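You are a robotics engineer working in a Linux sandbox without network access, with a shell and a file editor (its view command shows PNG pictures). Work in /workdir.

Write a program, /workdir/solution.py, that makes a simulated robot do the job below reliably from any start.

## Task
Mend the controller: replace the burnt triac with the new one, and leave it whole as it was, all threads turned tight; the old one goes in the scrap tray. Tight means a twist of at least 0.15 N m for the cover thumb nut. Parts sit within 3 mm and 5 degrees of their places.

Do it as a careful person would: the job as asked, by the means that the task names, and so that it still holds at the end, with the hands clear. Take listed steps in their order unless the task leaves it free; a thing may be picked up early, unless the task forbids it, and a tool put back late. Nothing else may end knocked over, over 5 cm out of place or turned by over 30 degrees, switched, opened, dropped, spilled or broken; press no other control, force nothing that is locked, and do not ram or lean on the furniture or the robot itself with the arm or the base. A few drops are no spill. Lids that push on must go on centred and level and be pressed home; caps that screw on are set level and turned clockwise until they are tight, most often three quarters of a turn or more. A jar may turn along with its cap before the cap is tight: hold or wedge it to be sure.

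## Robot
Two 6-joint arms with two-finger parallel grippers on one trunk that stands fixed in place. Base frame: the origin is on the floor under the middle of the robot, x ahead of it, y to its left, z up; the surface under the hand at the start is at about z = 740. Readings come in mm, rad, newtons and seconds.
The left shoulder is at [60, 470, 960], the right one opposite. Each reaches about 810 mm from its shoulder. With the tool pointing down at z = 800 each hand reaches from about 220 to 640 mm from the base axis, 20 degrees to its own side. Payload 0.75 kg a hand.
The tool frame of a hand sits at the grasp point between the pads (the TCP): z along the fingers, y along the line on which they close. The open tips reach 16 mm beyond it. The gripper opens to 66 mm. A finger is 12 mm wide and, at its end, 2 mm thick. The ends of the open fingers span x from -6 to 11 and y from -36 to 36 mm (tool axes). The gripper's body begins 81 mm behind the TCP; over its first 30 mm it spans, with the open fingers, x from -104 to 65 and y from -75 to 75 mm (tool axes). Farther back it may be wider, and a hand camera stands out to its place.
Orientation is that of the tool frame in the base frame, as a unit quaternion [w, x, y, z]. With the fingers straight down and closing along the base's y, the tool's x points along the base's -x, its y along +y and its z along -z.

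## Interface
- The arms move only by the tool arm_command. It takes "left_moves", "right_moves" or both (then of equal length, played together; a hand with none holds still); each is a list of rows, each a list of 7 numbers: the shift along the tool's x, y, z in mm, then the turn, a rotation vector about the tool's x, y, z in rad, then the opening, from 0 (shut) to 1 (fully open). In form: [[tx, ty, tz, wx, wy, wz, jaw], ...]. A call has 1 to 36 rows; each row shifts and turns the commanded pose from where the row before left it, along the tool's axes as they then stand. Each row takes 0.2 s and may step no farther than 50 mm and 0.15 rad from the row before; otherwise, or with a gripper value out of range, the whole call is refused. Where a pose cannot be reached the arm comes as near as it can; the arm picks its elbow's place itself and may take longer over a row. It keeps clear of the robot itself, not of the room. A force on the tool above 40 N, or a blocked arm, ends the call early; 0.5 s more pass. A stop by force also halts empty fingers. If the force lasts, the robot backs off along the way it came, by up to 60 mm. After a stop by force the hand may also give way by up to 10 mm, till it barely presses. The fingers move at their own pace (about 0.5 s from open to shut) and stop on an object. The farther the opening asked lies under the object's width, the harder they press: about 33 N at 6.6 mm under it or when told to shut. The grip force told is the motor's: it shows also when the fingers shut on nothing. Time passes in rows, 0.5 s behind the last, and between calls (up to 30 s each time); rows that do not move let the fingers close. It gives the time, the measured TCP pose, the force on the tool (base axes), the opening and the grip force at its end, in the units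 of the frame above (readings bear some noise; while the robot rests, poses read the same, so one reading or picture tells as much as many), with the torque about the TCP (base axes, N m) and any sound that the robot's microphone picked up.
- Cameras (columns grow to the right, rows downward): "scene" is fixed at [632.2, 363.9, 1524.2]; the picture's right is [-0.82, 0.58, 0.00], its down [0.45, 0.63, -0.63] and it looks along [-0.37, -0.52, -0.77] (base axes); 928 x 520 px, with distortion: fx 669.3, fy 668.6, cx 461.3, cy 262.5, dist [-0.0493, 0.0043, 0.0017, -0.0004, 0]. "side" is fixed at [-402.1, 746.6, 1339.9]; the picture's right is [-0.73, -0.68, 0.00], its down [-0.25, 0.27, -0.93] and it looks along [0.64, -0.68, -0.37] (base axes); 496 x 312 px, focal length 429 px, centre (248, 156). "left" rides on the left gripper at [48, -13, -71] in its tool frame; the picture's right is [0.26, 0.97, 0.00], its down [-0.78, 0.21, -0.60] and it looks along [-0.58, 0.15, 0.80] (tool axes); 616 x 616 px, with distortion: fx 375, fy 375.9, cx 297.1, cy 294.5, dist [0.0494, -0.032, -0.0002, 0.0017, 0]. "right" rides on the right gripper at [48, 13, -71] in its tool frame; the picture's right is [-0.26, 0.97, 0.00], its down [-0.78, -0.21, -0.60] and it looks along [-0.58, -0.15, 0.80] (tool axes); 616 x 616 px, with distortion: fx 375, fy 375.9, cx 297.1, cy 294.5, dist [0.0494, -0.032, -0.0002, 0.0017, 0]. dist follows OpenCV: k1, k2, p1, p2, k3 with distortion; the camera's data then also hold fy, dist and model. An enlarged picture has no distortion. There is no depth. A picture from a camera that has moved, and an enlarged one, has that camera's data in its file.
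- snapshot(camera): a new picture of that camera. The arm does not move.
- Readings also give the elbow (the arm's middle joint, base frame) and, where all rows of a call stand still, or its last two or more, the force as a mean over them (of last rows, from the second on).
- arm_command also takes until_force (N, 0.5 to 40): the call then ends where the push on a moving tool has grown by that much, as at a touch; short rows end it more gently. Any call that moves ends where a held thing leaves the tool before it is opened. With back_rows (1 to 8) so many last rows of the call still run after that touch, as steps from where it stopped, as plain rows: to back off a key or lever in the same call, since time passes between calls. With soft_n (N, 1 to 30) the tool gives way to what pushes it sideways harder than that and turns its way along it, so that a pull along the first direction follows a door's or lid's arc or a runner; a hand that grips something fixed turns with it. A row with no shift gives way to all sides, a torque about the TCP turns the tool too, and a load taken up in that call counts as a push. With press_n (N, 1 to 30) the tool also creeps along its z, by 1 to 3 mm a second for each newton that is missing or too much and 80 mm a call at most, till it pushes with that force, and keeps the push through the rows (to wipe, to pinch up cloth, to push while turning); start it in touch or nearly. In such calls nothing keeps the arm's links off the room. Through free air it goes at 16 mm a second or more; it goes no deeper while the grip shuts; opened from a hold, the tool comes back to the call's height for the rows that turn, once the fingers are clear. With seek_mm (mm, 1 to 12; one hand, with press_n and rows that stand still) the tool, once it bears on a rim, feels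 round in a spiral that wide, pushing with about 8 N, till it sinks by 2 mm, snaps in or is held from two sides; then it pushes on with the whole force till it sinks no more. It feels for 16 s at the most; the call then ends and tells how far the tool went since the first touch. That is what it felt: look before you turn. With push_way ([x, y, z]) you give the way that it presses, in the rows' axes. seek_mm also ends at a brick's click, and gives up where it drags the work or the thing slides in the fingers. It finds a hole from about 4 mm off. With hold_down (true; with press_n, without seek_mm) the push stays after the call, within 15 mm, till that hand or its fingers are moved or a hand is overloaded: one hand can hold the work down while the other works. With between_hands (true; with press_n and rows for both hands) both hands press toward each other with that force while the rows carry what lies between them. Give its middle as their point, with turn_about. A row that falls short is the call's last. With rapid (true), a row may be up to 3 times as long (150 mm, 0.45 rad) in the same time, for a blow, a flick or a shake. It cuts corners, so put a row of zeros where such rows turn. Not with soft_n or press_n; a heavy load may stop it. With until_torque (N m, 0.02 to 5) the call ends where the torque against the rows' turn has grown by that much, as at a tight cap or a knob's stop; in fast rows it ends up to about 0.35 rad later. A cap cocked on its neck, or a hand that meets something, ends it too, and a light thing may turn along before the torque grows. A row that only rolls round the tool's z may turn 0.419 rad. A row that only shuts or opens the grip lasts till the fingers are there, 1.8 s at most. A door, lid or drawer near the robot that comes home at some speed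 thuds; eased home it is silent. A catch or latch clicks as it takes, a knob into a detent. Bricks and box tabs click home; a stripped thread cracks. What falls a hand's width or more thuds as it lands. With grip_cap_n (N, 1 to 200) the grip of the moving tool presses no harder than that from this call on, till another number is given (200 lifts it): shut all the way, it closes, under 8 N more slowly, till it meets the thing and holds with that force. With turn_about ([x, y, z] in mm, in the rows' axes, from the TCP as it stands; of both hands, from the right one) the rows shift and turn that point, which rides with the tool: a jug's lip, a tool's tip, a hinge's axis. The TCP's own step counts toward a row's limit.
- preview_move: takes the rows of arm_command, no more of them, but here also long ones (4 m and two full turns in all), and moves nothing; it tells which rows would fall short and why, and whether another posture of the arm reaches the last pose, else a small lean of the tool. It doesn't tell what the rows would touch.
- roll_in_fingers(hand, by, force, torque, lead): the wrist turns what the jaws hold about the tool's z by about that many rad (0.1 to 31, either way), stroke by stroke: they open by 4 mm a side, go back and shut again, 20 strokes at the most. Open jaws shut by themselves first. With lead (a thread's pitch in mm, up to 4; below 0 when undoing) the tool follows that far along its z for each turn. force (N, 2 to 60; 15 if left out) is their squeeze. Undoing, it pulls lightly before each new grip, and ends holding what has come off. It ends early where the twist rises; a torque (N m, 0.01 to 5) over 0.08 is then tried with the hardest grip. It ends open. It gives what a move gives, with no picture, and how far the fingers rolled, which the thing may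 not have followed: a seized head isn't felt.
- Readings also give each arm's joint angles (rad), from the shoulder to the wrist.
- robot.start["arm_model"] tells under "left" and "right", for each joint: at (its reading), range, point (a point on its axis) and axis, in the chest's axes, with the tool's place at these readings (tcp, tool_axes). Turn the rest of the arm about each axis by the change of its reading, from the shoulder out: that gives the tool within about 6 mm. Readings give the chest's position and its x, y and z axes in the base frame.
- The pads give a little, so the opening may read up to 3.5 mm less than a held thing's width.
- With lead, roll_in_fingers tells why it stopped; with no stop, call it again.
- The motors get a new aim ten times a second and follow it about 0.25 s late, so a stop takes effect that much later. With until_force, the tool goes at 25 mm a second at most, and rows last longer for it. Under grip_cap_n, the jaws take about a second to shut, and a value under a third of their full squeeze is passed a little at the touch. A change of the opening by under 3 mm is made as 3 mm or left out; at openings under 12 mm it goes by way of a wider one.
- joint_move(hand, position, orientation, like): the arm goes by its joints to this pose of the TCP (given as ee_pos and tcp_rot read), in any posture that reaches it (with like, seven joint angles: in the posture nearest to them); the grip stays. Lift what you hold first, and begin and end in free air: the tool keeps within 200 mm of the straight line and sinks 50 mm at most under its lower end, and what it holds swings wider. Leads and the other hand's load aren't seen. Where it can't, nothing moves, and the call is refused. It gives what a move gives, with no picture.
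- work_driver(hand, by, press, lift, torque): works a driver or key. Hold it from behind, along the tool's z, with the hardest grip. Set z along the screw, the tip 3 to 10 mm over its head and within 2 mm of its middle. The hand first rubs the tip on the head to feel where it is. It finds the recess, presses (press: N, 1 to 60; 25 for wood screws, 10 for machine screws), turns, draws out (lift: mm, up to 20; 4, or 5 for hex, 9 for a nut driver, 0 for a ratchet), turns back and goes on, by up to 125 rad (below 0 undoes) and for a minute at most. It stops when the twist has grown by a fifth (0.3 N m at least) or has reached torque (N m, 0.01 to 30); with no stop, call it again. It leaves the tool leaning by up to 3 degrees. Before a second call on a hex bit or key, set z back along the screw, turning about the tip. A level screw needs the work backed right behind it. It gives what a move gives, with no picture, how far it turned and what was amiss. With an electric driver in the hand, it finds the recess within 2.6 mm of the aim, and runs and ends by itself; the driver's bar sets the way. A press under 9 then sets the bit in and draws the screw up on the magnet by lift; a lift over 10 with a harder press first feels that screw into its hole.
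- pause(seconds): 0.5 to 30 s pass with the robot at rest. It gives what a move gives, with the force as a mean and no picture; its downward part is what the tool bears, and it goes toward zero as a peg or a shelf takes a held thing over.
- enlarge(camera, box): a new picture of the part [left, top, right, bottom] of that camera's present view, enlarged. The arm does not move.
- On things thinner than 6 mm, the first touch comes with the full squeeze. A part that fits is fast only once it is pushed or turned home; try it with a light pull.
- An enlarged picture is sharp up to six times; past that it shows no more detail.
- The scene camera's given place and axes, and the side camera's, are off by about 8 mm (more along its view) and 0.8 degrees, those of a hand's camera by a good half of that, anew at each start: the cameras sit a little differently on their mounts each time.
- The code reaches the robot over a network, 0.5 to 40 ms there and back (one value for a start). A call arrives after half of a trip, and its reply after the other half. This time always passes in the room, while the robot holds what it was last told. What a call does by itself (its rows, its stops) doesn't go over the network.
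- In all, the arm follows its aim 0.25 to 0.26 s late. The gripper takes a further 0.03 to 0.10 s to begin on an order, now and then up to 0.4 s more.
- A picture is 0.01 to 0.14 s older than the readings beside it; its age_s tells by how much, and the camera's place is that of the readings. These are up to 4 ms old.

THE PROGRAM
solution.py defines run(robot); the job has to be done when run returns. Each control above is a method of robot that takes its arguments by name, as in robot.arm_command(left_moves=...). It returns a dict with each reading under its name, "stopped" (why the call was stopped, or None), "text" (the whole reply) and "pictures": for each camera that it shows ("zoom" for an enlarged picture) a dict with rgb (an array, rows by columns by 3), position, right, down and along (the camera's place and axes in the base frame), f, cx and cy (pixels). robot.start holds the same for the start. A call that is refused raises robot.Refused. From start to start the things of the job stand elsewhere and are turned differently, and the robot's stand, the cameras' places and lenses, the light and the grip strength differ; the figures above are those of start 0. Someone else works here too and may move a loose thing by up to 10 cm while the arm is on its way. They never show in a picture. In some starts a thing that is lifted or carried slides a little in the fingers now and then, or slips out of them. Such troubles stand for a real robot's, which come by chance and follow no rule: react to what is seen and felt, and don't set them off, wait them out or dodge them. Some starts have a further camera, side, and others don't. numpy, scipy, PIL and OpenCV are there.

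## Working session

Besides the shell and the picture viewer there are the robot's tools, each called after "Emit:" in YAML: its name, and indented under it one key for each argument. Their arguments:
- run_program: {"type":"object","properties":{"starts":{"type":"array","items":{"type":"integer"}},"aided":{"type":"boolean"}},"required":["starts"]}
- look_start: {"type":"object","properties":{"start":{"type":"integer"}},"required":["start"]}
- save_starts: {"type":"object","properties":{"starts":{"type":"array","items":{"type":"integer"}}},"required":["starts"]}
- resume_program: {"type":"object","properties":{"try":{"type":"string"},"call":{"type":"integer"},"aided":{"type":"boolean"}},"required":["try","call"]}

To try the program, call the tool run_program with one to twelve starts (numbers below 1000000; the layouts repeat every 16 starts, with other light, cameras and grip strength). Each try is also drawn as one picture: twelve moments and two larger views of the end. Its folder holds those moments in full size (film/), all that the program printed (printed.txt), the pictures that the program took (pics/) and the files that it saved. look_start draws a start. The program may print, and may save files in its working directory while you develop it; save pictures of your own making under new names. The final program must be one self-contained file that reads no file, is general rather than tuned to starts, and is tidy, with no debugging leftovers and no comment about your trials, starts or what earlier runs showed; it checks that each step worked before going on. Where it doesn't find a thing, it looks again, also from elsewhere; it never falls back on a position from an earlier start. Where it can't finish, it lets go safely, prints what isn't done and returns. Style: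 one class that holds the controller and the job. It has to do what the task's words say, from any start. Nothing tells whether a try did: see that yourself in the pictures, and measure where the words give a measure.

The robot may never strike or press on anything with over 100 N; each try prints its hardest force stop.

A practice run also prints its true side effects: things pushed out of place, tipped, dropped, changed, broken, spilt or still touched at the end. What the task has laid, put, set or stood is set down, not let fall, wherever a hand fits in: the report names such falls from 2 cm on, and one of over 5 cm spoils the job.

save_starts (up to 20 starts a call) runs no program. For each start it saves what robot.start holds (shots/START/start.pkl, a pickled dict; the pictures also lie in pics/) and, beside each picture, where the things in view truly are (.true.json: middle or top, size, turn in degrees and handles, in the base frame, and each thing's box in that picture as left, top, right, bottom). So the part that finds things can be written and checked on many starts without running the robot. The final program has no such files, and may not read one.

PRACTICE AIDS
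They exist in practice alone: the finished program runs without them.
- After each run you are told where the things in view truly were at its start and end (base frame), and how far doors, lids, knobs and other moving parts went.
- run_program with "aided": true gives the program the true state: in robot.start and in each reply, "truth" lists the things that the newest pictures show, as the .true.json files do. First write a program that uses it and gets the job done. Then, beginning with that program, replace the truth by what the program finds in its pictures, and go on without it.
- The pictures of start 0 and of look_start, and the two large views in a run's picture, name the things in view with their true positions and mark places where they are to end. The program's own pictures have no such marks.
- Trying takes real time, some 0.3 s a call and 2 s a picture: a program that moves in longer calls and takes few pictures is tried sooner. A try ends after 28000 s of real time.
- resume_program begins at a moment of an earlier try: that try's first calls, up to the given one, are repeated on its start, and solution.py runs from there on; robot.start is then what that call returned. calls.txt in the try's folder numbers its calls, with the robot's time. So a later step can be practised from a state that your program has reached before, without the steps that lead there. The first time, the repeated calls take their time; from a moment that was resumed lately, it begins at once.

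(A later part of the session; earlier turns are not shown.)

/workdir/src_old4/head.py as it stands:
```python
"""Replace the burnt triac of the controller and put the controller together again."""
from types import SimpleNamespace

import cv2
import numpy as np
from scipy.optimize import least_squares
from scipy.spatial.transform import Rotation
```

```bash
cd /workdir; cat src/head.py src/geo.py src/view.py
```

```text
"""Replace the burnt triac of the controller and put the controller together again."""
from contextlib import suppress
from types import SimpleNamespace

import cv2
import numpy as np
from scipy.optimize import least_squares
from scipy.spatial.transform import Rotation


# ---------------------------------------------------------------- geometry

UP = np.array([0.0, 0.0, 1.0])


def rot(vec):
    """Rotation matrix of a rotation vector."""
    return cv2.Rodrigues(np.asarray(vec, float))[0]


def rotvec(R):
    return Rotation.from_matrix(R).as_rotvec()


def pose(p=(0, 0, 0), R=np.eye(3)):
    T = np.eye(4)
    T[:3, :3], T[:3, 3] = R, p
    return T


def twist(x):
    """Pose from a shift and a rotation vector."""
    return pose(x[:3], rot(x[3:6]))


def inverse(T):
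    return pose(-T[:3, :3].T @ T[:3, 3], T[:3, :3].T)


def apply(T, points):
    return np.asarray(points, float) @ T[:3, :3].T + T[:3, 3]


def unit(v):
    v = np.asarray(v, float)
    return v / (np.linalg.norm(v, axis=-1, keepdims=True) + 1e-12)


def wrap(angle, period=2 * np.pi):
    return (angle + period / 2) % period - period / 2


def flat(p, yaw=0.0):
    """Upright pose at p."""
    return pose(p, rot(UP * yaw))


def raised(T, height):
    return pose(UP * height) @ T


def yaw_of(T):
    return np.arctan2(T[1, 0] - T[0, 1], T[0, 0] + T[1, 1])


def tilt_of(T):
    return np.arccos(np.clip(T[2, 2], -1, 1))


def minimise(residuals, x, rounds=6):
    """Least squares by Gauss-Newton steps: the parameters and their residuals."""
    x = np.array(x, float)
    for _ in range(rounds):
        r = residuals(x)
        J = np.array([(residuals(x + step) - r) / 1e-5 for step in np.eye(len(x)) * 1e-5]).T
        x = x - np.linalg.lstsq(J, r, rcond=None)[0]
    return x, residuals(x)


def square_up(T):
    return pose(T[:3, 3], Rotation.from_matrix(T[:3, :3]).as_matrix())


# ---------------------------------------------------------------- pictures

def make_view(picture):
    """One picture with its lens. Pixel centres lie on whole numbers."""
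    rgb = np.ascontiguousarray(picture['rgb'])
    image = cv2.GaussianBlur(rgb.astype(np.float32), (0, 0), 0.8)
    told = square_up(pose(picture['position'], np.c_[picture['right'], picture['down'], picture['along']]))
    return SimpleNamespace(
        rgb=rgb, image=image, log=np.log(image + 10), size=np.array(rgb.shape[1::-1]),
        f=np.array([picture['f'], picture.get('fy', picture['f'])], float),
        c=np.array([picture['cx'], picture['cy']], float) - 0.5,
        dist=np.array(picture.get('dist', np.zeros(5)), float),
        told=told, pose=told, hidden=np.zeros(rgb.shape[:2], np.uint8), slopes={})


def project(view, points):
    """Pixels of points given in the camera's frame."""
    z = np.maximum(points[..., 2], 1.0)
    x, y = points[..., 0] / z, points[..., 1] / z
    r = np.minimum(x * x + y * y, 2.0)
    k1, k2, p1, p2, k3 = view.dist
    g = 1 + r * (k1 + r * (k2 + r * k3))
    return np.stack([x * g + 2 * p1 * x * y + p2 * (r + 2 * x * x),
                     y * g + p1 * (r + 2 * y * y) + 2 * p2 * x * y], -1) * view.f + view.c


def pixels(view, points):
    """Pixels of points given in the base frame."""
    return project(view, apply(inverse(view.pose), points))


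def rays(view, uv):
    K = np.array([[view.f[0], 0, view.c[0]], [0, view.f[1], view.c[1]], [0, 0, 1]])
    xy = cv2.undistortPoints(np.array(uv, float).reshape(-1, 1, 2), K, view.dist).reshape(-1, 2)
    return np.c_[xy, np.ones(len(xy))]


def on_level(view, uv, z):
    """Where the rays of these pixels meet the height z."""
    d, o = rays(view, uv) @ view.pose[:3, :3].T, view.pose[:3, 3]
    return o + d * ((z - o[2]) / np.minimum(d[:, 2], -1e-3))[:, None]


def in_sight(view, uv, margin=3):
    inside = ((uv >= margin) & (uv < view.size - margin)).all(-1)
    q = np.clip(np.round(uv), 0, view.size - 1).astype(int)
    return inside & (view.hidden[q[..., 1], q[..., 0]] == 0)


def hull_mask(view, points, grow=0):
    """Mask of the convex hull of points given in the camera's frame."""
    mask = np.zeros_like(view.hidden)
    hull = cv2.convexHull(np.clip(np.round(project(view, points)), -20000, 20000).astype(np.int32))
    cv2.fillConvexPoly(mask, hull, 1)
    if grow:
        cv2.polylines(mask, [hull], True, 1, 2 * grow)
    return mask


def slope(view, tone):
    """Smoothed gradient of a mix of the logarithmic colour channels."""
    key = tuple(tone)
    if key not in view.slopes:
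        mix = cv2.GaussianBlur(view.log @ np.array(tone, np.float32), (0, 0), 1.6)
        view.slopes[key] = np.stack([cv2.Sobel(mix, -1, 1, 0), cv2.Sobel(mix, -1, 0, 1)], -1) / 8
    return view.slopes[key]


def likeness(first, second, points, candidates):
    """How well the detail of one picture at some points (base frame) agrees, from -1 to 1, with that of a
    second picture at the best of some other places for these points, give or take a millimetre."""
    def sample(detail, uv):
        return unit(detail[tuple(np.round(uv).astype(int).T[::-1])])

    details = [cv2.GaussianBlur(grey, (0, 0), 2) - cv2.GaussianBlur(grey, (0, 0), 6)
               for grey in (first.log.mean(2), second.log.mean(2))]
    before, best = pixels(first, points), -1.0
    for places in candidates:
        for shift in 0.8 * np.mgrid[-1:2, -1:2, -1:2].reshape(3, -1).T:
            after = pixels(second, places + shift)
            seen = in_sight(first, before) & in_sight(second, after)
            best = max(best, sample(details[0], before[seen]) @ sample(details[1], after[seen]))
    return best


# An outline is an array with a row for each edge point: its place, the edge's
# direction, a direction into the surface that the edge bounds, and the tone:
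# the mix of colour channels that is higher on that surface than beside it.
BRIGHT = (0.33, 0.34, 0.33)
DARK = (-0.33, -0.34, -0.33)
BLACK = (0.67, -1.34, -0.33)
YELLOW = (0.7, 0.3, -1.0)
BLUE = (-0.5, -0.5, 1.0)
GREEN = (-1.0, 1.0, 0.0)
RED = (1.0, -1.0, 0.0)
ANY = (0.0, 0.0, 0.0)


def edge_rows(places, along, inward, tone):
    places = np.asarray(places, float)
    return np.hstack([places] + [np.broadcast_to(v, places.shape) for v in (unit(along), unit(inward), tone)])


def line(a, b, inner, tone, step=2.0, trim=1.0):
    """Straight edge from a to b; inner is any point of the surface that it bounds."""
    a, b = np.array(a, float), np.array(b, float)
    length = np.linalg.norm(b - a)
    along = (b - a) / length
    inward = np.array(inner, float) - a
    steps = np.linspace(trim, length - trim, max(2, int(length / step)))
    return edge_rows(a + steps[:, None] * along, along, inward - along * (inward @ along), tone)


def polygon(corners, tone, step=2.0, trim=1.0):
    middle = np.mean(corners, axis=0)
    return np.vstack([line(a, b, middle, tone, step, trim) for a, b in zip(corners, np.roll(corners, -1, 0))])


def circle(centre, radius, tone, count=32):
    a = np.arange(count) * 2 * np.pi / count
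    out = np.c_[np.cos(a), np.sin(a), 0 * a]
    return edge_rows(centre + radius * out, np.cross(UP, out), -out, tone)


def rectangle(x, y, z):
    return np.array([[-x, -y, z], [x, -y, z], [x, y, z], [-x, y, z]], float)


def image_edges(view, rows, T):
    """Pixels and inward normals of an outline whose pose in the camera is T."""
    uv = project(view, apply(T, rows[:, :3]))
    along = unit(project(view, apply(T, rows[:, :3] + 0.1 * rows[:, 3:6])) - uv)
    inward = project(view, apply(T, rows[:, :3] + 0.1 * rows[:, 6:9])) - uv
    normal = along[:, ::-1] * [1, -1]
    return uv, normal * np.where((normal * inward).sum(1) < 0, -1, 1)[:, None]


def nearest_edges(view, uv, normal, tones, reach):
    """Search along each normal for an edge of the expected tone: offsets, and which were found."""
    s = np.arange(-reach - 1.5, reach + 1.6, 0.5)
    line_points = uv[:, None] + s[None, :, None] * normal[:, None]
    profile = 0
    for side in (-1, 0, 1):
        grid = (line_points + side * (normal[:, ::-1] * [1, -1])[:, None]).astype(np.float32)
        profile = profile + cv2.remap(view.image, grid[..., 0], grid[..., 1], cv2.INTER_LINEAR,
                                      borderMode=cv2.BORDER_REPLICATE) / 3
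    change = profile[:, 2:] - profile[:, :-2]
    strength = np.linalg.norm(change, axis=2)
    relative = change / (profile[:, 1:-1] + 10)
    toned = np.where(np.abs(tones).sum(1)[:, None] > 0, (relative * tones[:, None]).sum(2),
                     np.abs(relative).max(2))
    peak = (strength[:, 1:-1] >= strength[:, 2:]) & (strength[:, 1:-1] > strength[:, :-2])
    peak &= (toned[:, 1:-1] > 0.018) & (strength[:, 1:-1] > 1.8)
    score = peak * np.minimum(toned[:, 1:-1], 0.12) * np.exp(-(s[2:-2] / reach) ** 2)
    best, rows = score.argmax(1) + 1, np.arange(len(uv))
    a, b, c = strength[rows, best - 1], strength[rows, best], strength[rows, best + 1]
    offset = s[best + 1] + 0.25 * (a - c) / np.minimum(a - 2 * b + c, -1e-6)
    found = score.max(1) > 0
    return np.where(found, offset, 0), found


def best_shifts(view, rows, T, reach, count=2):
    """Image shifts, with scores, at which the outline best meets edges of its tones."""
    toned = np.abs(rows[:, 9:]).sum(1) > 0
    rows = rows[toned] if toned.any() else rows
    rows = rows[::max(1, len(rows) // 110)]
    uv, normal = image_edges(view, rows, T)
    steps = np.arange(-(reach // 2), reach // 2 + 1) * 2
    u = np.round(uv[:, 0]).astype(int)[:, None, None] + steps[None, None, :]
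    v = np.round(uv[:, 1]).astype(int)[:, None, None] + steps[None, :, None]
    inside = (u > 0) & (u < view.size[0]) & (v > 0) & (v < view.size[1])
    index = np.clip(v, 0, view.size[1] - 1) * view.size[0] + np.clip(u, 0, view.size[0] - 1)
    inside &= view.hidden.ravel()[index] == 0
    total = np.zeros(index.shape[1:], np.float32)
    for tone in np.unique(rows[:, 9:], axis=0):
        k = (rows[:, 9:] == tone).all(1)
        g = slope(view, tone if tone.any() else DARK).reshape(-1, 2).take(index[k], axis=0)
        nx, ny = normal[k].astype(np.float32).T[:, :, None, None]
        across, along = g[..., 0] * nx + g[..., 1] * ny, g[..., 0] * ny - g[..., 1] * nx
        across = across if tone.any() else np.abs(across)
        total += (np.clip(across - 1.5 * np.abs(along), 0, 0.05) * inside[k]).sum(0)
    peaks = np.where(total == cv2.dilate(total, np.ones((5, 5))), total, 0).ravel()
    return [(peaks[k] / (0.05 * len(rows)), np.array([steps[k % len(steps)], steps[k // len(steps)]]))
            for k in np.argsort(-peaks)[:count]]


def fit_outlines(parts, x, prior, reaches=(6, 4, 3, 2, 2)):
    """Fit the parameters x so that outlines lie on the pictures' edges.

    parts: (view, shape, place) with shape(eye) the outline as seen from the eye, in the
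    thing's own frame, and place(x) the thing's pose in that camera. prior(x): further
    residuals, in units of their spread. Gives x, and for each part the share of its
    points in sight that lie on an edge and the share of its points that are in sight.
    """
    x = np.array(x, float)
    for reach in reaches:
        matches = []
        for view, shape, place in parts:
            T = place(x)
            rows = shape(inverse(T)[:3, 3])
            uv, normal = image_edges(view, rows, T)
            offset, found = nearest_edges(view, uv, normal, rows[:, 9:], reach)
            seen = in_sight(view, uv)
            matches.append((rows[:, :3], uv + offset[:, None] * normal, normal, found & seen, seen))

        def residuals(x):
            return np.concatenate([((project(view, apply(place(x), m[0])) - m[1]) * m[2]).sum(1)
                                   for (view, _, place), m in zip(parts, matches)] + [prior(x)])

        found = np.concatenate([m[3] for m in matches])
        r = residuals(x)
        J = np.array([(residuals(x + step) - r) / 1e-4 for step in np.eye(len(x)) * 1e-4]).T
        dx = np.zeros(len(x))
        for spread in (0.6, 0.4, 0.3, 0.25):
            left = (r + J @ dx)[:len(found)]
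            w = np.r_[found / (1 + (left / (spread * reach)) ** 2) ** 2 / (0.5 * reach) ** 2,
                      np.ones(len(r) - len(found))]
            dx = -np.linalg.solve(J.T @ (J * w[:, None]) + 1e-9 * np.eye(len(x)), J.T @ (w * r))
        x = x + dx
    good = np.split(found & (np.abs(r + J @ dx)[:len(found)] < 0.45 * reaches[-1]),
                    np.cumsum([len(m[3]) for m in matches])[:-1])
    return x, [(g.sum() / max(m[4].sum(), 1), m[4].mean()) for g, m in zip(good, matches)]
```

```bash
cd /workdir; cat src/shapes.py
```

```text
# ---------------------------------------------------------------- the things, in mm
# Frames are upright. The controller's: origin on the mat under its middle, x from its
# labelled front to its back, y along it and away from the knob's end.

COVER_TOP = 44.2
COVER_HALF = (29.0, 78.0)
COVER_THICK = 9.5
COVER_MIDDLE = COVER_TOP - COVER_THICK / 2
SIGN, SIGN_HALF = np.array([4.0, 21.95, COVER_TOP]), np.array([8.8, 13.5])     # the yellow triangle on the cover
STUDS = (-66.0, 66.0)
STUD_TOP = 51.8
SHAFT, SHAFT_TOP = -26.0, 60.0
RIM_TOP = 35.5
SOCKET, SOCKET_TOP, SEAT = 30.0, 14.0, 9.5
KNOB_MIDDLE = 55.4
STROKE = 5.7                                   # rad that the wrist can roll
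NUT_PITCH, NUT_TRAVEL = 1.0, 37.0               # mm a turn; rad from the thread's start to the seat
TIGHT, TARGET_TWIST = 0.15, 0.27               # N m
MAT_HALF, MAT_MIDDLE = (104.8, 274.5), (-44.8, 0.0, 0.0)
BOARD_THICK = 11.0                             # the mat's height over the table
STRIPS = ((62.0, -114.8), (62.0, -214.6))      # middles, in the mat's frame
STRIP_TOP = 12.0
COVER_REST = (60.0, -170.0, STRIP_TOP + COVER_THICK / 2)
TRIAC_HALF = np.array([8.0, 15.0, 11.5])       # across its plates, along it, and up to its lettered top
TRAY_HALF, TRAY_FLOOR = np.array([50.0, 40.0, 9.0]), 4.0
TIP = 16.0                                     # fingertips, along the tool's z
TIPS = np.array([3.6, 0.0, TIP])               # the point between them
FULL_OPENING = 66.0


def finger_corners(side, opening):
    """Front and back of the tip's inner edge, the tip's outer front corner, and two edge directions."""
    def placed(p):
        return np.array(p) * [1, side, 1] + [0, side * opening / 2, 0]
    return (placed([8.57, -0.18, TIP]), placed([-1.3, -0.18, TIP]), placed([8.57, 1.76, TIP]),
            np.array([0.2, 0.434 * side, -1]), np.array([-0.353, 0.097 * side, -1]))


def finger_outline(side, opening):
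    front, back, outer, front_way, back_way = finger_corners(side, opening)
    return np.vstack([line(front, back, back + 9 * back_way, DARK, 0.6, 0.8),
                      line(outer, outer + 26 * front_way, back, DARK, 1, 0.8),
                      line(back, back + 26 * back_way, front, DARK, 1, 0.8)])


def finger_hull(side, opening):
    front, back, outer, front_way, back_way = finger_corners(side, opening)
    return np.array([front, back, outer, outer + 72 * front_way, back + 72 * back_way,
                     front + 72 * np.array([0.2, 0.097 * side, -1])])


def mat_outline(eye):
    parts = [polygon(rectangle(*MAT_HALF, 0), GREEN, 5)]
    parts += [polygon(rectangle(29.8, 4.9, STRIP_TOP) + [x, y, 0], BRIGHT, 3, 1.5) for x, y in STRIPS]
    return np.vstack(parts)


def cover_outline(eye):
    """The cover, in the controller's frame."""
    top = rectangle(*COVER_HALF, COVER_TOP)
    sign = [[-1.9, 8.4, COVER_TOP], [-1.9, 35.5, COVER_TOP], [15.7, 21.95, COVER_TOP]]
    parts = [polygon(top, BRIGHT, 1.8), polygon(sign, YELLOW, 1.0)]
    for a, b in zip(top, np.roll(top, -1, 0)):
        out = unit(np.cross(b - a, UP))
        if unit(eye - (a + b) / 2) @ out > 0.25:
            parts.append(line(a - COVER_THICK * UP, b - COVER_THICK * UP, a, ANY, 3))
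    return np.vstack(parts)


def drum_outline(eye, low, high, tone, count=56):
    """What is in view of a drum between two rings (radius, height)."""
    parts, middle = [], (low[1] + high[1]) / 2 * UP
    for (radius, z), outward in ((low, -1), (high, 1)):
        ring = circle(z * UP, radius, tone, count)
        ring[:, 6:9] = unit(middle - ring[:, :3])
        near = ring[:, :2] @ eye[:2] > radius ** 2
        if (eye[2] - z) * outward > 0.15 * np.linalg.norm(eye):
            ring[near, 9:] = ANY
            parts.append(ring)
        else:
            parts.append(ring[near])
    distance = np.hypot(*eye[:2])
    if distance > 0.7 * np.linalg.norm(eye):
        for side in (-1, 1):
            out = rot(UP * side * np.arccos(low[0] / distance)) @ eye * [1, 1, 0] / distance
            parts.append(line(low[0] * out + low[1] * UP, high[0] * out + high[1] * UP, middle, tone, 1.2, 0.5))
    return np.vstack(parts)


def nut_outline(eye):
    """From above, its flat top and its bore; from elsewhere, also its knurled rim and its collar."""
    height = unit(eye)[2]
    parts = [circle(6.5 * np.sign(height) * UP, 4.0, DARK, 28)] if abs(height) > 0.35 else []
    if height > 0.65:
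        top = circle(6.5 * UP, 11.3, YELLOW, 56)
        top[top[:, :2] @ eye[:2] > 0, 9:] = ANY
        return np.vstack(parts + [top])
    parts.append(drum_outline(eye, (11.5, -2.9), (11.5, 6.5), YELLOW) if height > -0.65
                 else circle(-2.7 * UP, 11.9, YELLOW, 40))
    if height < 0.45:
        collar = drum_outline(eye, (7.45, -6.5), (7.45, -3.0), ANY if height < -0.35 else YELLOW, 48)
        parts.append(collar[collar[:, 2] < -3.1])
    return np.vstack(parts)


def knob_outline(eye):
    """From above, the far side of its shoulder, the near side of its foot and the groove in its top;
    from elsewhere, its silhouette and its bore."""
    height = unit(eye)[2]
    if height > 0.65:
        shoulder, foot = circle(8.05 * UP, 16.2, DARK, 56), circle(-9.5 * UP, 17.0, DARK, 56)
        return np.vstack([shoulder[shoulder[:, :2] @ eye[:2] < 17 ** 2], foot[foot[:, :2] @ eye[:2] > 17 ** 2],
                          circle(9.45 * UP, 13.56, DARK, 24)])
    bore = [circle(-9.5 * UP, 4.3, DARK, 48 if height < -0.65 else 16)] if height < -0.35 else []
    return np.vstack([drum_outline(eye, (16.9, -9.5), (16.2, 8.35), BLACK)] + bore)


def block_outline(eye, half, rounding, tone, step=1.2, trim=2.0):
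    """Silhouette of a block with rounded edges, about its middle."""
    parts = []
    for k, along in enumerate(np.eye(3)):
        across = [(k + 1) % 3, (k + 2) % 3]
        for signs in ((1, 1), (1, -1), (-1, 1), (-1, -1)):
            if (eye[across] * signs > half[across]).sum() == 1 and half[k] > trim:
                p = np.zeros(3)
                p[across] = (half[across] - rounding) * signs
                out = unit(np.cross(along, eye - p))
                p += rounding * out * np.sign(out @ p)
                parts.append(line(p - along * half[k], p + along * half[k], 0 * p, tone, step, trim))
    return np.vstack(parts)


def triac_outline(eye):
    parts = [block_outline(eye, TRIAC_HALF, 1.0, BLUE)]
    if abs(eye[0]) - TRIAC_HALF[0] > 0.25 * np.linalg.norm(eye):
        plate = rectangle(6.4, 9.95, 8.2 * np.sign(eye[0]))[:, ::-1] + 3.0 * UP
        parts.append(polygon(plate, YELLOW, 1.2))
    return np.vstack(parts)


def burnt_outline(eye):
    return block_outline(eye, TRIAC_HALF, 1.0, ANY)


def tray_outline(eye):
    return block_outline(eye, TRAY_HALF, 2.0, RED, 3, 12)


def housing_outline(eye):
    """The open housing: the skyline of its rim, the pot, the studs' ends and the socket's ends."""
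    parts = [circle([0, SHAFT, 24.0], 11.85, BRIGHT, 40), circle([0, SHAFT, SHAFT_TOP], 2.95, ANY, 12)]
    parts += [circle([0, y, STUD_TOP], 2.0, ANY, 10) for y in STUDS]
    rim = rectangle(27.55, 76.5, RIM_TOP - 1.5)
    for a, b in zip(rim, np.roll(rim, -1, 0)):
        up = unit(np.cross(b - a, eye - a))
        up *= 1.5 * np.sign(up[2])
        parts.append(line(a + up, b + up, a, BRIGHT, 2, 4))
    return np.vstack(parts)


def moved(shape, T):
    """The shape of a thing that stands at T, as a shape in the outer frame."""
    def outline(eye):
        rows = shape(apply(inverse(T), eye))
        return np.hstack([apply(T, rows[:, :3]), rows[:, 3:6] @ T[:3, :3].T, rows[:, 6:9] @ T[:3, :3].T, rows[:, 9:]])
    return outline


def closed_outline(eye):
    """The controller with its cover, nuts and knob."""
    parts = [cover_outline(eye), moved(knob_outline, pose([0, SHAFT, KNOB_MIDDLE]))(eye)[::2]]
    return np.vstack(parts + [moved(nut_outline, pose([0, y, COVER_TOP + 6.5]))(eye)[::3] for y in STUDS])


def stud_shift(A, B):
    """How far, at most, the studs move across the mat between two poses of the controller."""
    ends = [[0, y, RIM_TOP] for y in STUDS]
    return np.linalg.norm((apply(A, ends) - apply(B, ends))[:, :2], axis=1).max()


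def make_thing(name, shape, half, colour, seat=None, turns=0, rests=((0, 0, 0),)):
    """A part, with its frame at its middle. seat: its place in the controller. turns: how many
    different looks it has as it is turned round; 0 for a round thing. rests: the ways it can lie."""
    return SimpleNamespace(name=name, shape=shape, half=np.array(half, float), colour=colour, turns=turns,
                           rests=[rot(turn) for turn in rests],
                           seat=None if seat is None else pose(seat), fitted=seat is not None, pose=None,
                           missing=False, turned=0.0)


def corners(half):
    return np.array([[x, y, z] for x in (-1, 1) for y in (-1, 1) for z in (-1, 1)]) * half


def box_distance(points, T, half):
    """Least distance of points from a box; below zero inside it."""
    beyond = np.abs(apply(inverse(T), points)) - half
    return (np.linalg.norm(np.maximum(beyond, 0), axis=1) + np.minimum(beyond.max(1), 0)).min()


def box_points(half, step):
    """Points all over a box."""
    axes = [np.linspace(-h, h, int(2 * h / step) + 2) for h in half]
    points = np.stack(np.meshgrid(*axes), -1).reshape(-1, 3)
    return points[(np.abs(points) >= half).any(1)]


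HAND_BODY = np.vstack([box_points([84.5, 75, 15], 18) + [-19.5, 0, -96], box_points([12, 30, 15], 18) + [-108, 0, -135],
                       box_points([20, 35, 10], 18) + [50, 0, -80]])


def hand_points(opening):
    """Points on the fingers and the gripper's body, in the tool's frame."""
    parts = [HAND_BODY]
    for side in (-1, 1):
        front, back, outer, front_way, back_way = finger_corners(side, opening)
        along = np.r_[0:40:4, 40:90:8][:, None]
        parts += [outer + along * front_way, back + along * back_way, front + along * [0.2, 0.097 * side, -1]]
    return np.vstack(parts)


def resting(T):
    """The pose nearest to T in which one of the thing's axes is upright."""
    axis = T[:3, np.abs(T[2, :3]).argmax()]
    tip = np.cross(axis * np.sign(axis[2]), UP)
    return pose(T[:3, 3], rot(unit(tip) * np.arcsin(min(np.linalg.norm(tip), 1))) @ T[:3, :3])


def half_height(thing, T):
    return np.abs(T[2, :3]) @ thing.half


def width_in(thing, grasp):
    """Width of a thing between the fingers."""
    return 2 * thing.half[np.abs(grasp[:3, 1]).argmax()]


def shows_yaw(thing, T):
    """Whether it matters how a thing is turned about the vertical: not for a round one on its foot or head."""
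    return thing.turns > 0 or abs(T[2, 2]) < 0.7


def locate(view, shape, guess, spread, reach=24, turns=(0,), scales=(1,), middle=(0, 0, 0)):
    """Pose of a thing near a guessed one (base frame), how well it fits, and how much of it is in sight.

    spread: how far the guess may be off, along and about the thing's own axes (mm, rad).
    """
    T = inverse(view.pose) @ guess
    spread = np.array(spread, float)
    per_mm = view.f[0] / np.linalg.norm(apply(T, middle))
    reaches = np.round(np.maximum([6, 4, 3, 2, 2], per_mm * np.array([1.3, 0.9, 0.6, 0.5, 0.5])))
    starts = []
    for turn in turns:
        for scale in scales:
            S = T @ pose(middle) @ flat(0 * UP, turn) @ pose(-np.array(middle))
            S[:3, 3] += (scale - 1) * apply(S, middle)
            starts += [(score, shift, S) for score, shift in best_shifts(view, shape(inverse(S)[:3, 3]), S, reach)]
    starts.sort(key=lambda s: -s[0])
    best = None
    for score, shift, S in starts[:3]:
        if best and score < 0.75 * starts[0][0]:
            break
        centre = apply(S, middle)
        uv = project(view, centre)
        before, after = unit(rays(view, [uv, uv + shift]))
        S = pose((after - before) * np.linalg.norm(centre)) @ S
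        offset = inverse(T) @ S
        x, (seen,) = fit_outlines([(view, shape, lambda x: T @ twist(x))],
                                  np.r_[offset[:3, 3], rotvec(offset[:3, :3])], lambda x: x / spread, reaches)
        if best is None or seen[0] * seen[1] > best.fit * best.seen:
            best = SimpleNamespace(pose=guess @ twist(x), fit=seen[0], seen=seen[1])
    return best


def locate_thing(view, thing, guess, spread, reach=24, turns=(0,), scales=(1,), about=(0, 0, 0)):
    """Like locate, for a thing at rest; spread and turns go by the base's axes, about a point of the thing."""
    turned = pose(0 * UP, guess[:3, :3]) @ pose(-np.array(about, float))
    found = locate(view, moved(thing.shape, turned), pose(apply(guess, about)), spread, reach, turns, scales)
    found.pose = found.pose @ turned
    return found


def colours(view):
    """Green-over-red, green-over-blue and brightness (all logarithmic), balanced on the mat; and the mat."""
    a, b = view.log[..., 1] - view.log[..., 0], view.log[..., 1] - view.log[..., 2]
    light = view.log[..., 1]
    greenish = cv2.erode(((a > 0.11) & (b > 0.0) & (b < 0.5) & (light > 3.9)).astype(np.uint8), np.ones((5, 5))) > 0
    if greenish.sum() > 300:
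        greenish &= a > np.percentile(a[greenish], 85) - 0.12
        a, b = a - np.median(a[greenish]) + 0.3, b - np.median(b[greenish]) + 0.22
        light = light - np.median(light[greenish])
    else:
        light = light - 4.7
    return a, b, light, (a > 0.17) & (a < 0.5) & (b > 0.08) & (b < 0.38) & (light > -0.9)


def is_cream(a, b, light):
    return (a > -0.16) & (a < 0.1) & (b < 0.36) & (light > 0.2)


def is_black(a, b, light):
    return (a < 0.15) & (b < 0.35) & (b > -0.2) & (light < -0.15)


def is_burnt(a, b, light):
    return (a < 0.13) & (a > -0.42) & (b < 0.4) & (b > -0.2) & (light < 0.4)


def is_brass(a, b, light):
    return (a < -0.08) & (b > 0.66)


def is_blue(a, b, light):
    return (a > 0.2) & (b < -0.18)


def is_orange(a, b, light):
    return (a < -0.42) & (a + b < 0.08)


def blobs(mask, least=20, clean=3):
    """Pixels (u, v) of each connected patch of a mask, the largest first."""
    mask = cv2.morphologyEx(mask.astype(np.uint8), cv2.MORPH_OPEN, np.ones((clean, clean)))
    count, labels, stats, _ = cv2.connectedComponentsWithStats(mask)
    order = [k for k in np.argsort(-stats[:, 4]) if k and stats[k, 4] >= least]
    return [np.argwhere(labels == k)[:, ::-1].astype(float) for k in order[:12]]


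def footprint(points):
    """Middle, short side, long side and the yaw of the short side, of the least box round points."""
    (x, y), (w, h), angle = cv2.minAreaRect(points[:, :2].astype(np.float32))
    return np.array([x, y]), min(w, h), max(w, h), np.radians(angle) + (np.pi / 2 if w > h else 0)
```

```bash
cd /workdir; cat src/arm.py
```

```text
# ---------------------------------------------------------------- arm model

DOWN = np.diag([-1.0, 1.0, -1.0])
WRIST_REACH = 599.0                             # shoulder to wrist, with the elbow still bent
SERVO_BAND = np.array([4.3, 12.5, 5.5, 2.2, 3.0, 6.5]) / 1000      # friction, as joint lag in rad
SERVO_SCATTER = np.array([1.0, 2.0, 2.0, 1.0, 1.2, 2.5]) / 1000
SERVO_STIFFNESS = np.array([150.0, 260.0, 260.0, 46.0, 95.0, 15.0])  # N m per rad


def make_arm(side, start):
    model = start['arm_model'][side]
    chest = square_up(pose(start['chest position'], np.array(start['chest axes']).T))
    used = [k for k, (low, high) in enumerate(model['range']) if high > low]
    arm = SimpleNamespace(
        side=side, used=used, zero=np.array(model['at'])[used], limits=np.array(model['range'])[used],
        points=apply(chest, np.array(model['point'])[used]),
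        axes=unit(np.array(model['axis'])[used] @ chest[:3, :3].T),
        tool=square_up(chest @ pose(model['tcp'], np.array(model['tool_axes']).T)),
        errors=np.zeros(12), jaw=1.0, synced=False, held=None, hold=None, width=None,
        servo=np.c_[np.zeros(6), SERVO_BAND],
        doubt=np.array([np.diag([0.005, 0.3 * band]) ** 2 for band in SERVO_BAND]))
    arm.spin = np.sign(arm.axes[5] @ arm.tool[:3, 2])
    take_readings(arm, start)
    arm.aim = arm.read.copy()
    arm.lens = make_view(start['pictures'][side])
    arm.told_mount = inverse(arm.read) @ arm.lens.told
    arm.mount = arm.told_mount
    return arm


def take_readings(arm, reply):
    arm.q = np.array(reply[arm.side + '_joint angles'])[arm.used]
    arm.read = pose(reply[arm.side + '_ee_pos'], chain(arm, arm.q)[0][:3, :3])
    arm.opening = reply[arm.side + '_grip_width']
    arm.force = np.array(reply[arm.side + '_contact_force'])
    arm.moment = np.array(reply[arm.side + '_moment'])


def chain(arm, q):
    """Tool pose, joint axes and points on them, at these joint angles."""
    R, t = np.eye(3), np.zeros(3)
    axes, points = np.empty((6, 3)), np.empty((6, 3))
    for k in range(6):
        axes[k], points[k] = R @ arm.axes[k], R @ arm.points[k] + t
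        turn = rot(arm.axes[k] * (q[k] - arm.zero[k]))
        t = t + R @ (arm.points[k] - turn @ arm.points[k])
        R = R @ turn
    return pose(t, R) @ arm.tool, axes, points


def jacobian(arm, q):
    T, axes, points = chain(arm, q)
    return np.vstack([np.cross(axes, T[:3, 3] - points).T, axes.T])


def true_pose(arm, q, errors=None):
    """Where the tool is at these readings, given the joints' offsets and the shoulder's misplacement."""
    errors = arm.errors if errors is None else errors
    return pose(arm.points[1]) @ twist(errors[6:]) @ pose(-arm.points[1]) @ chain(arm, q + errors[:6])[0]


def corrected(arm, read):
    """The true pose that goes with a read pose near the present one."""
    return true_pose(arm, arm.q) @ inverse(chain(arm, arm.q)[0]) @ read


def pose_gap(A, B):
    """Shift and turn (base axes) from pose A to pose B."""
    return np.r_[B[:3, 3] - A[:3, 3], rotvec(B[:3, :3] @ A[:3, :3].T)]


def solve(arm, T, q):
    """Readings at which the tool is truly at T, or as near as the arm gets."""
    q = np.array(q, float)
    weight = np.array([1, 1, 1, 100, 100, 100.0])
    low, high = arm.limits[:, 0] + 0.03, arm.limits[:, 1] - 0.03
    low[2] = 0.36
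    for _ in range(40):
        J = jacobian(arm, q + arm.errors[:6]) * weight[:, None]
        gap = pose_gap(true_pose(arm, q), T) * weight
        step = np.linalg.solve(J.T @ J + 2 * np.eye(6), J.T @ gap)
        stuck = ((q <= low) & (step < 0)) | ((q >= high) & (step > 0))
        if stuck.any():
            J[:, stuck] = 0
            step = np.linalg.solve(J.T @ J + 2 * np.eye(6), J.T @ gap)
        q = np.clip(q + step * min(1, 0.25 / max(np.abs(step).max(), 1e-9)), low, high)
        if np.abs(step).max() < 1e-4:
            break
    return q


def posture(arm, T):
    """Rough readings for a pose, with the elbow up and the wrist not flipped."""
    T = within_reach(arm, T)
    wrist = apply(T @ inverse(arm.tool), arm.points[4])
    q = np.array([arm.zero[0], 0.5, 1.3, 0, 1.2, 0])
    for _ in range(12):
        _, axes, points = chain(arm, q)
        J = np.cross(axes[:3], points[4] - points[:3]).T
        q[:3] += np.clip(np.linalg.solve(J.T @ J + 500 * np.eye(3), J.T @ (wrist - points[4])), -0.4, 0.4)
    tool, axes, points = chain(arm, q)
    forearm = axes[3] * np.sign(axes[3] @ (points[4] - points[2]))
    bend, wanted = np.cross(forearm, tool[:3, 2]), np.cross(forearm, T[:3, 2])
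    q[3] = np.arctan2(np.cross(bend, wanted) @ axes[3], bend @ wanted)
    q[4] = np.arccos(np.clip(forearm @ T[:3, 2], -1, 1))
    q[5] = arm.spin * yaw_of(inverse(chain(arm, q)[0]) @ T)
    return q


def sag(arm, q):
    """How far the joints come to rest beyond their aim, under the arm's own weight."""
    T, _, points = chain(arm, q)
    shoulder, elbow = points[1], points[2]
    hand = 0.75 * points[4] + 0.25 * T[:3, 3]
    out = unit((points[4] - shoulder) * [1, 1, 0])
    weight = np.array([0, 0.036 * (hand - shoulder) @ out + 0.018 * (elbow - shoulder) @ out,
                       0.044 * (hand - elbow) @ out, 0, -2, 0]) / 1000
    return weight + arm.servo[:, 0]


def learn_servo(arm, lag, ways):
    """Update each joint's resting offset and friction from its lag after a move through free air."""
    for k in np.flatnonzero(np.abs(ways) > 0.99):
        h = np.array([1.0, -ways[k]])
        doubt = arm.doubt[k] + np.diag([0.0008, 0.0002]) ** 2
        gain = doubt @ h / (h @ doubt @ h + 0.003 ** 2)
        arm.servo[k] += gain * np.clip(lag[k], -0.015, 0.015)
        arm.servo[k, 1] = np.clip(arm.servo[k, 1], 0.3 * SERVO_BAND[k], 2.5 * SERVO_BAND[k])
        arm.doubt[k] = doubt - np.outer(gain, h @ doubt)


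def best_change(arm, gap, weight, unweight, point):
    """Joint changes that close a small gap, leaving out the joints whose scatter would do more harm than good."""
    T, axes, points = chain(arm, arm.q)
    J = np.vstack([np.cross(axes, apply(T, point) - points).T, axes.T]) * weight[:, None]
    gap = gap / unweight * weight
    options = []
    for bits in range(64):
        used = (bits >> np.arange(6)) % 2 > 0
        change = np.zeros(6)
        change[used] = np.linalg.solve(J[:, used].T @ J[:, used] + 100 * np.eye(used.sum()), J[:, used].T @ gap)
        options.append((np.sum((gap - J @ change) ** 2) + np.sum((J * SERVO_SCATTER * used) ** 2), change))
    return min(options, key=lambda option: option[0])[1]


def within_reach(arm, T, pivot=None, spare=0.0):
    """The pose T, leaned outward about a point as far as it takes for the arm to reach it."""
    pivot = T[:3, 3] if pivot is None else pivot
    shoulder = arm.points[1] + arm.errors[6:9]
    wrist = apply(inverse(arm.tool), arm.points[4])
    axis = unit(np.cross((T[:3, 3] - shoulder) * [1, 1, 0], UP))
    for lean in np.arange(0, 1.0, 0.005):
        leaned = pose(pivot, rot(axis * lean)) @ pose(-pivot) @ T
        if np.linalg.norm(apply(leaned, wrist) - shoulder) <= WRIST_REACH - spare:
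            break
    return leaned


def path(arm, start, goal, step=35.0, turn=0.125):
    """Poses along a straight line, with the wrist rolling the way that its range allows."""
    roll = arm.spin * (posture(arm, goal)[5] - posture(arm, start)[5])
    gap = pose_gap(start, goal @ flat(0 * UP, -roll))
    count = int(max(np.linalg.norm(gap[:3]) / step, np.linalg.norm(gap[3:] + roll * start[:3, 2]) / turn)) + 1
    return [pose(start[:3, 3] + gap[:3] * share, rot(gap[3:] * share) @ start[:3, :3] @ rot(UP * roll * share))
            for share in np.arange(1, count + 1) / count]


def spare_reach(arm, T):
    """How much farther the wrist could go from the shoulder."""
    wrist = apply(T @ inverse(arm.tool), arm.points[4])
    return WRIST_REACH - np.linalg.norm(wrist - arm.points[1] - arm.errors[6:9])


def tips_at(p, yaw=0.0, lean=0.0, x=3.6):
    """Tool pose with the fingertips at p, turned by yaw, and leaned about the line on which they close:
    above 0 with the camera uppermost. x is the tips' place along the tool's x."""
    return tool_at(p, yaw) @ pose(0 * UP, rot([0, lean, 0])) @ pose([-x, 0, -TIP])


def tool_at(p, yaw=0.0, lean=(0, 0, 0)):
    """Tool pose with the fingers down, turned by yaw, then leaned by a rotation vector."""
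    return pose(p, rot(lean) @ rot(UP * yaw) @ DOWN)


# The tool's pose in the frame of the part that it holds.
KNOB_PULL = tips_at(-3.4 * UP, -np.pi / 2, 0.4, 3)
KNOB_GRASP = tips_at(-2.5 * UP)
NUT_GRASP = tips_at(-2.5 * UP, np.pi / 2, 0, 1)
COVER_GRASP = tips_at(-2.4 * UP, np.pi / 2)
TRIAC_GRASP = tips_at(2 * UP, np.pi / 2, 0.6)


QUARTER_TURN = 1.38                            # how far a part is tipped in the hand; it settles the rest
ROUND_TURNS = (0, -0.4, 0.4, -0.8, 0.8, -1.2, 1.2, -1.6, 1.6)      # how a grasp on a round thing may be turned
```

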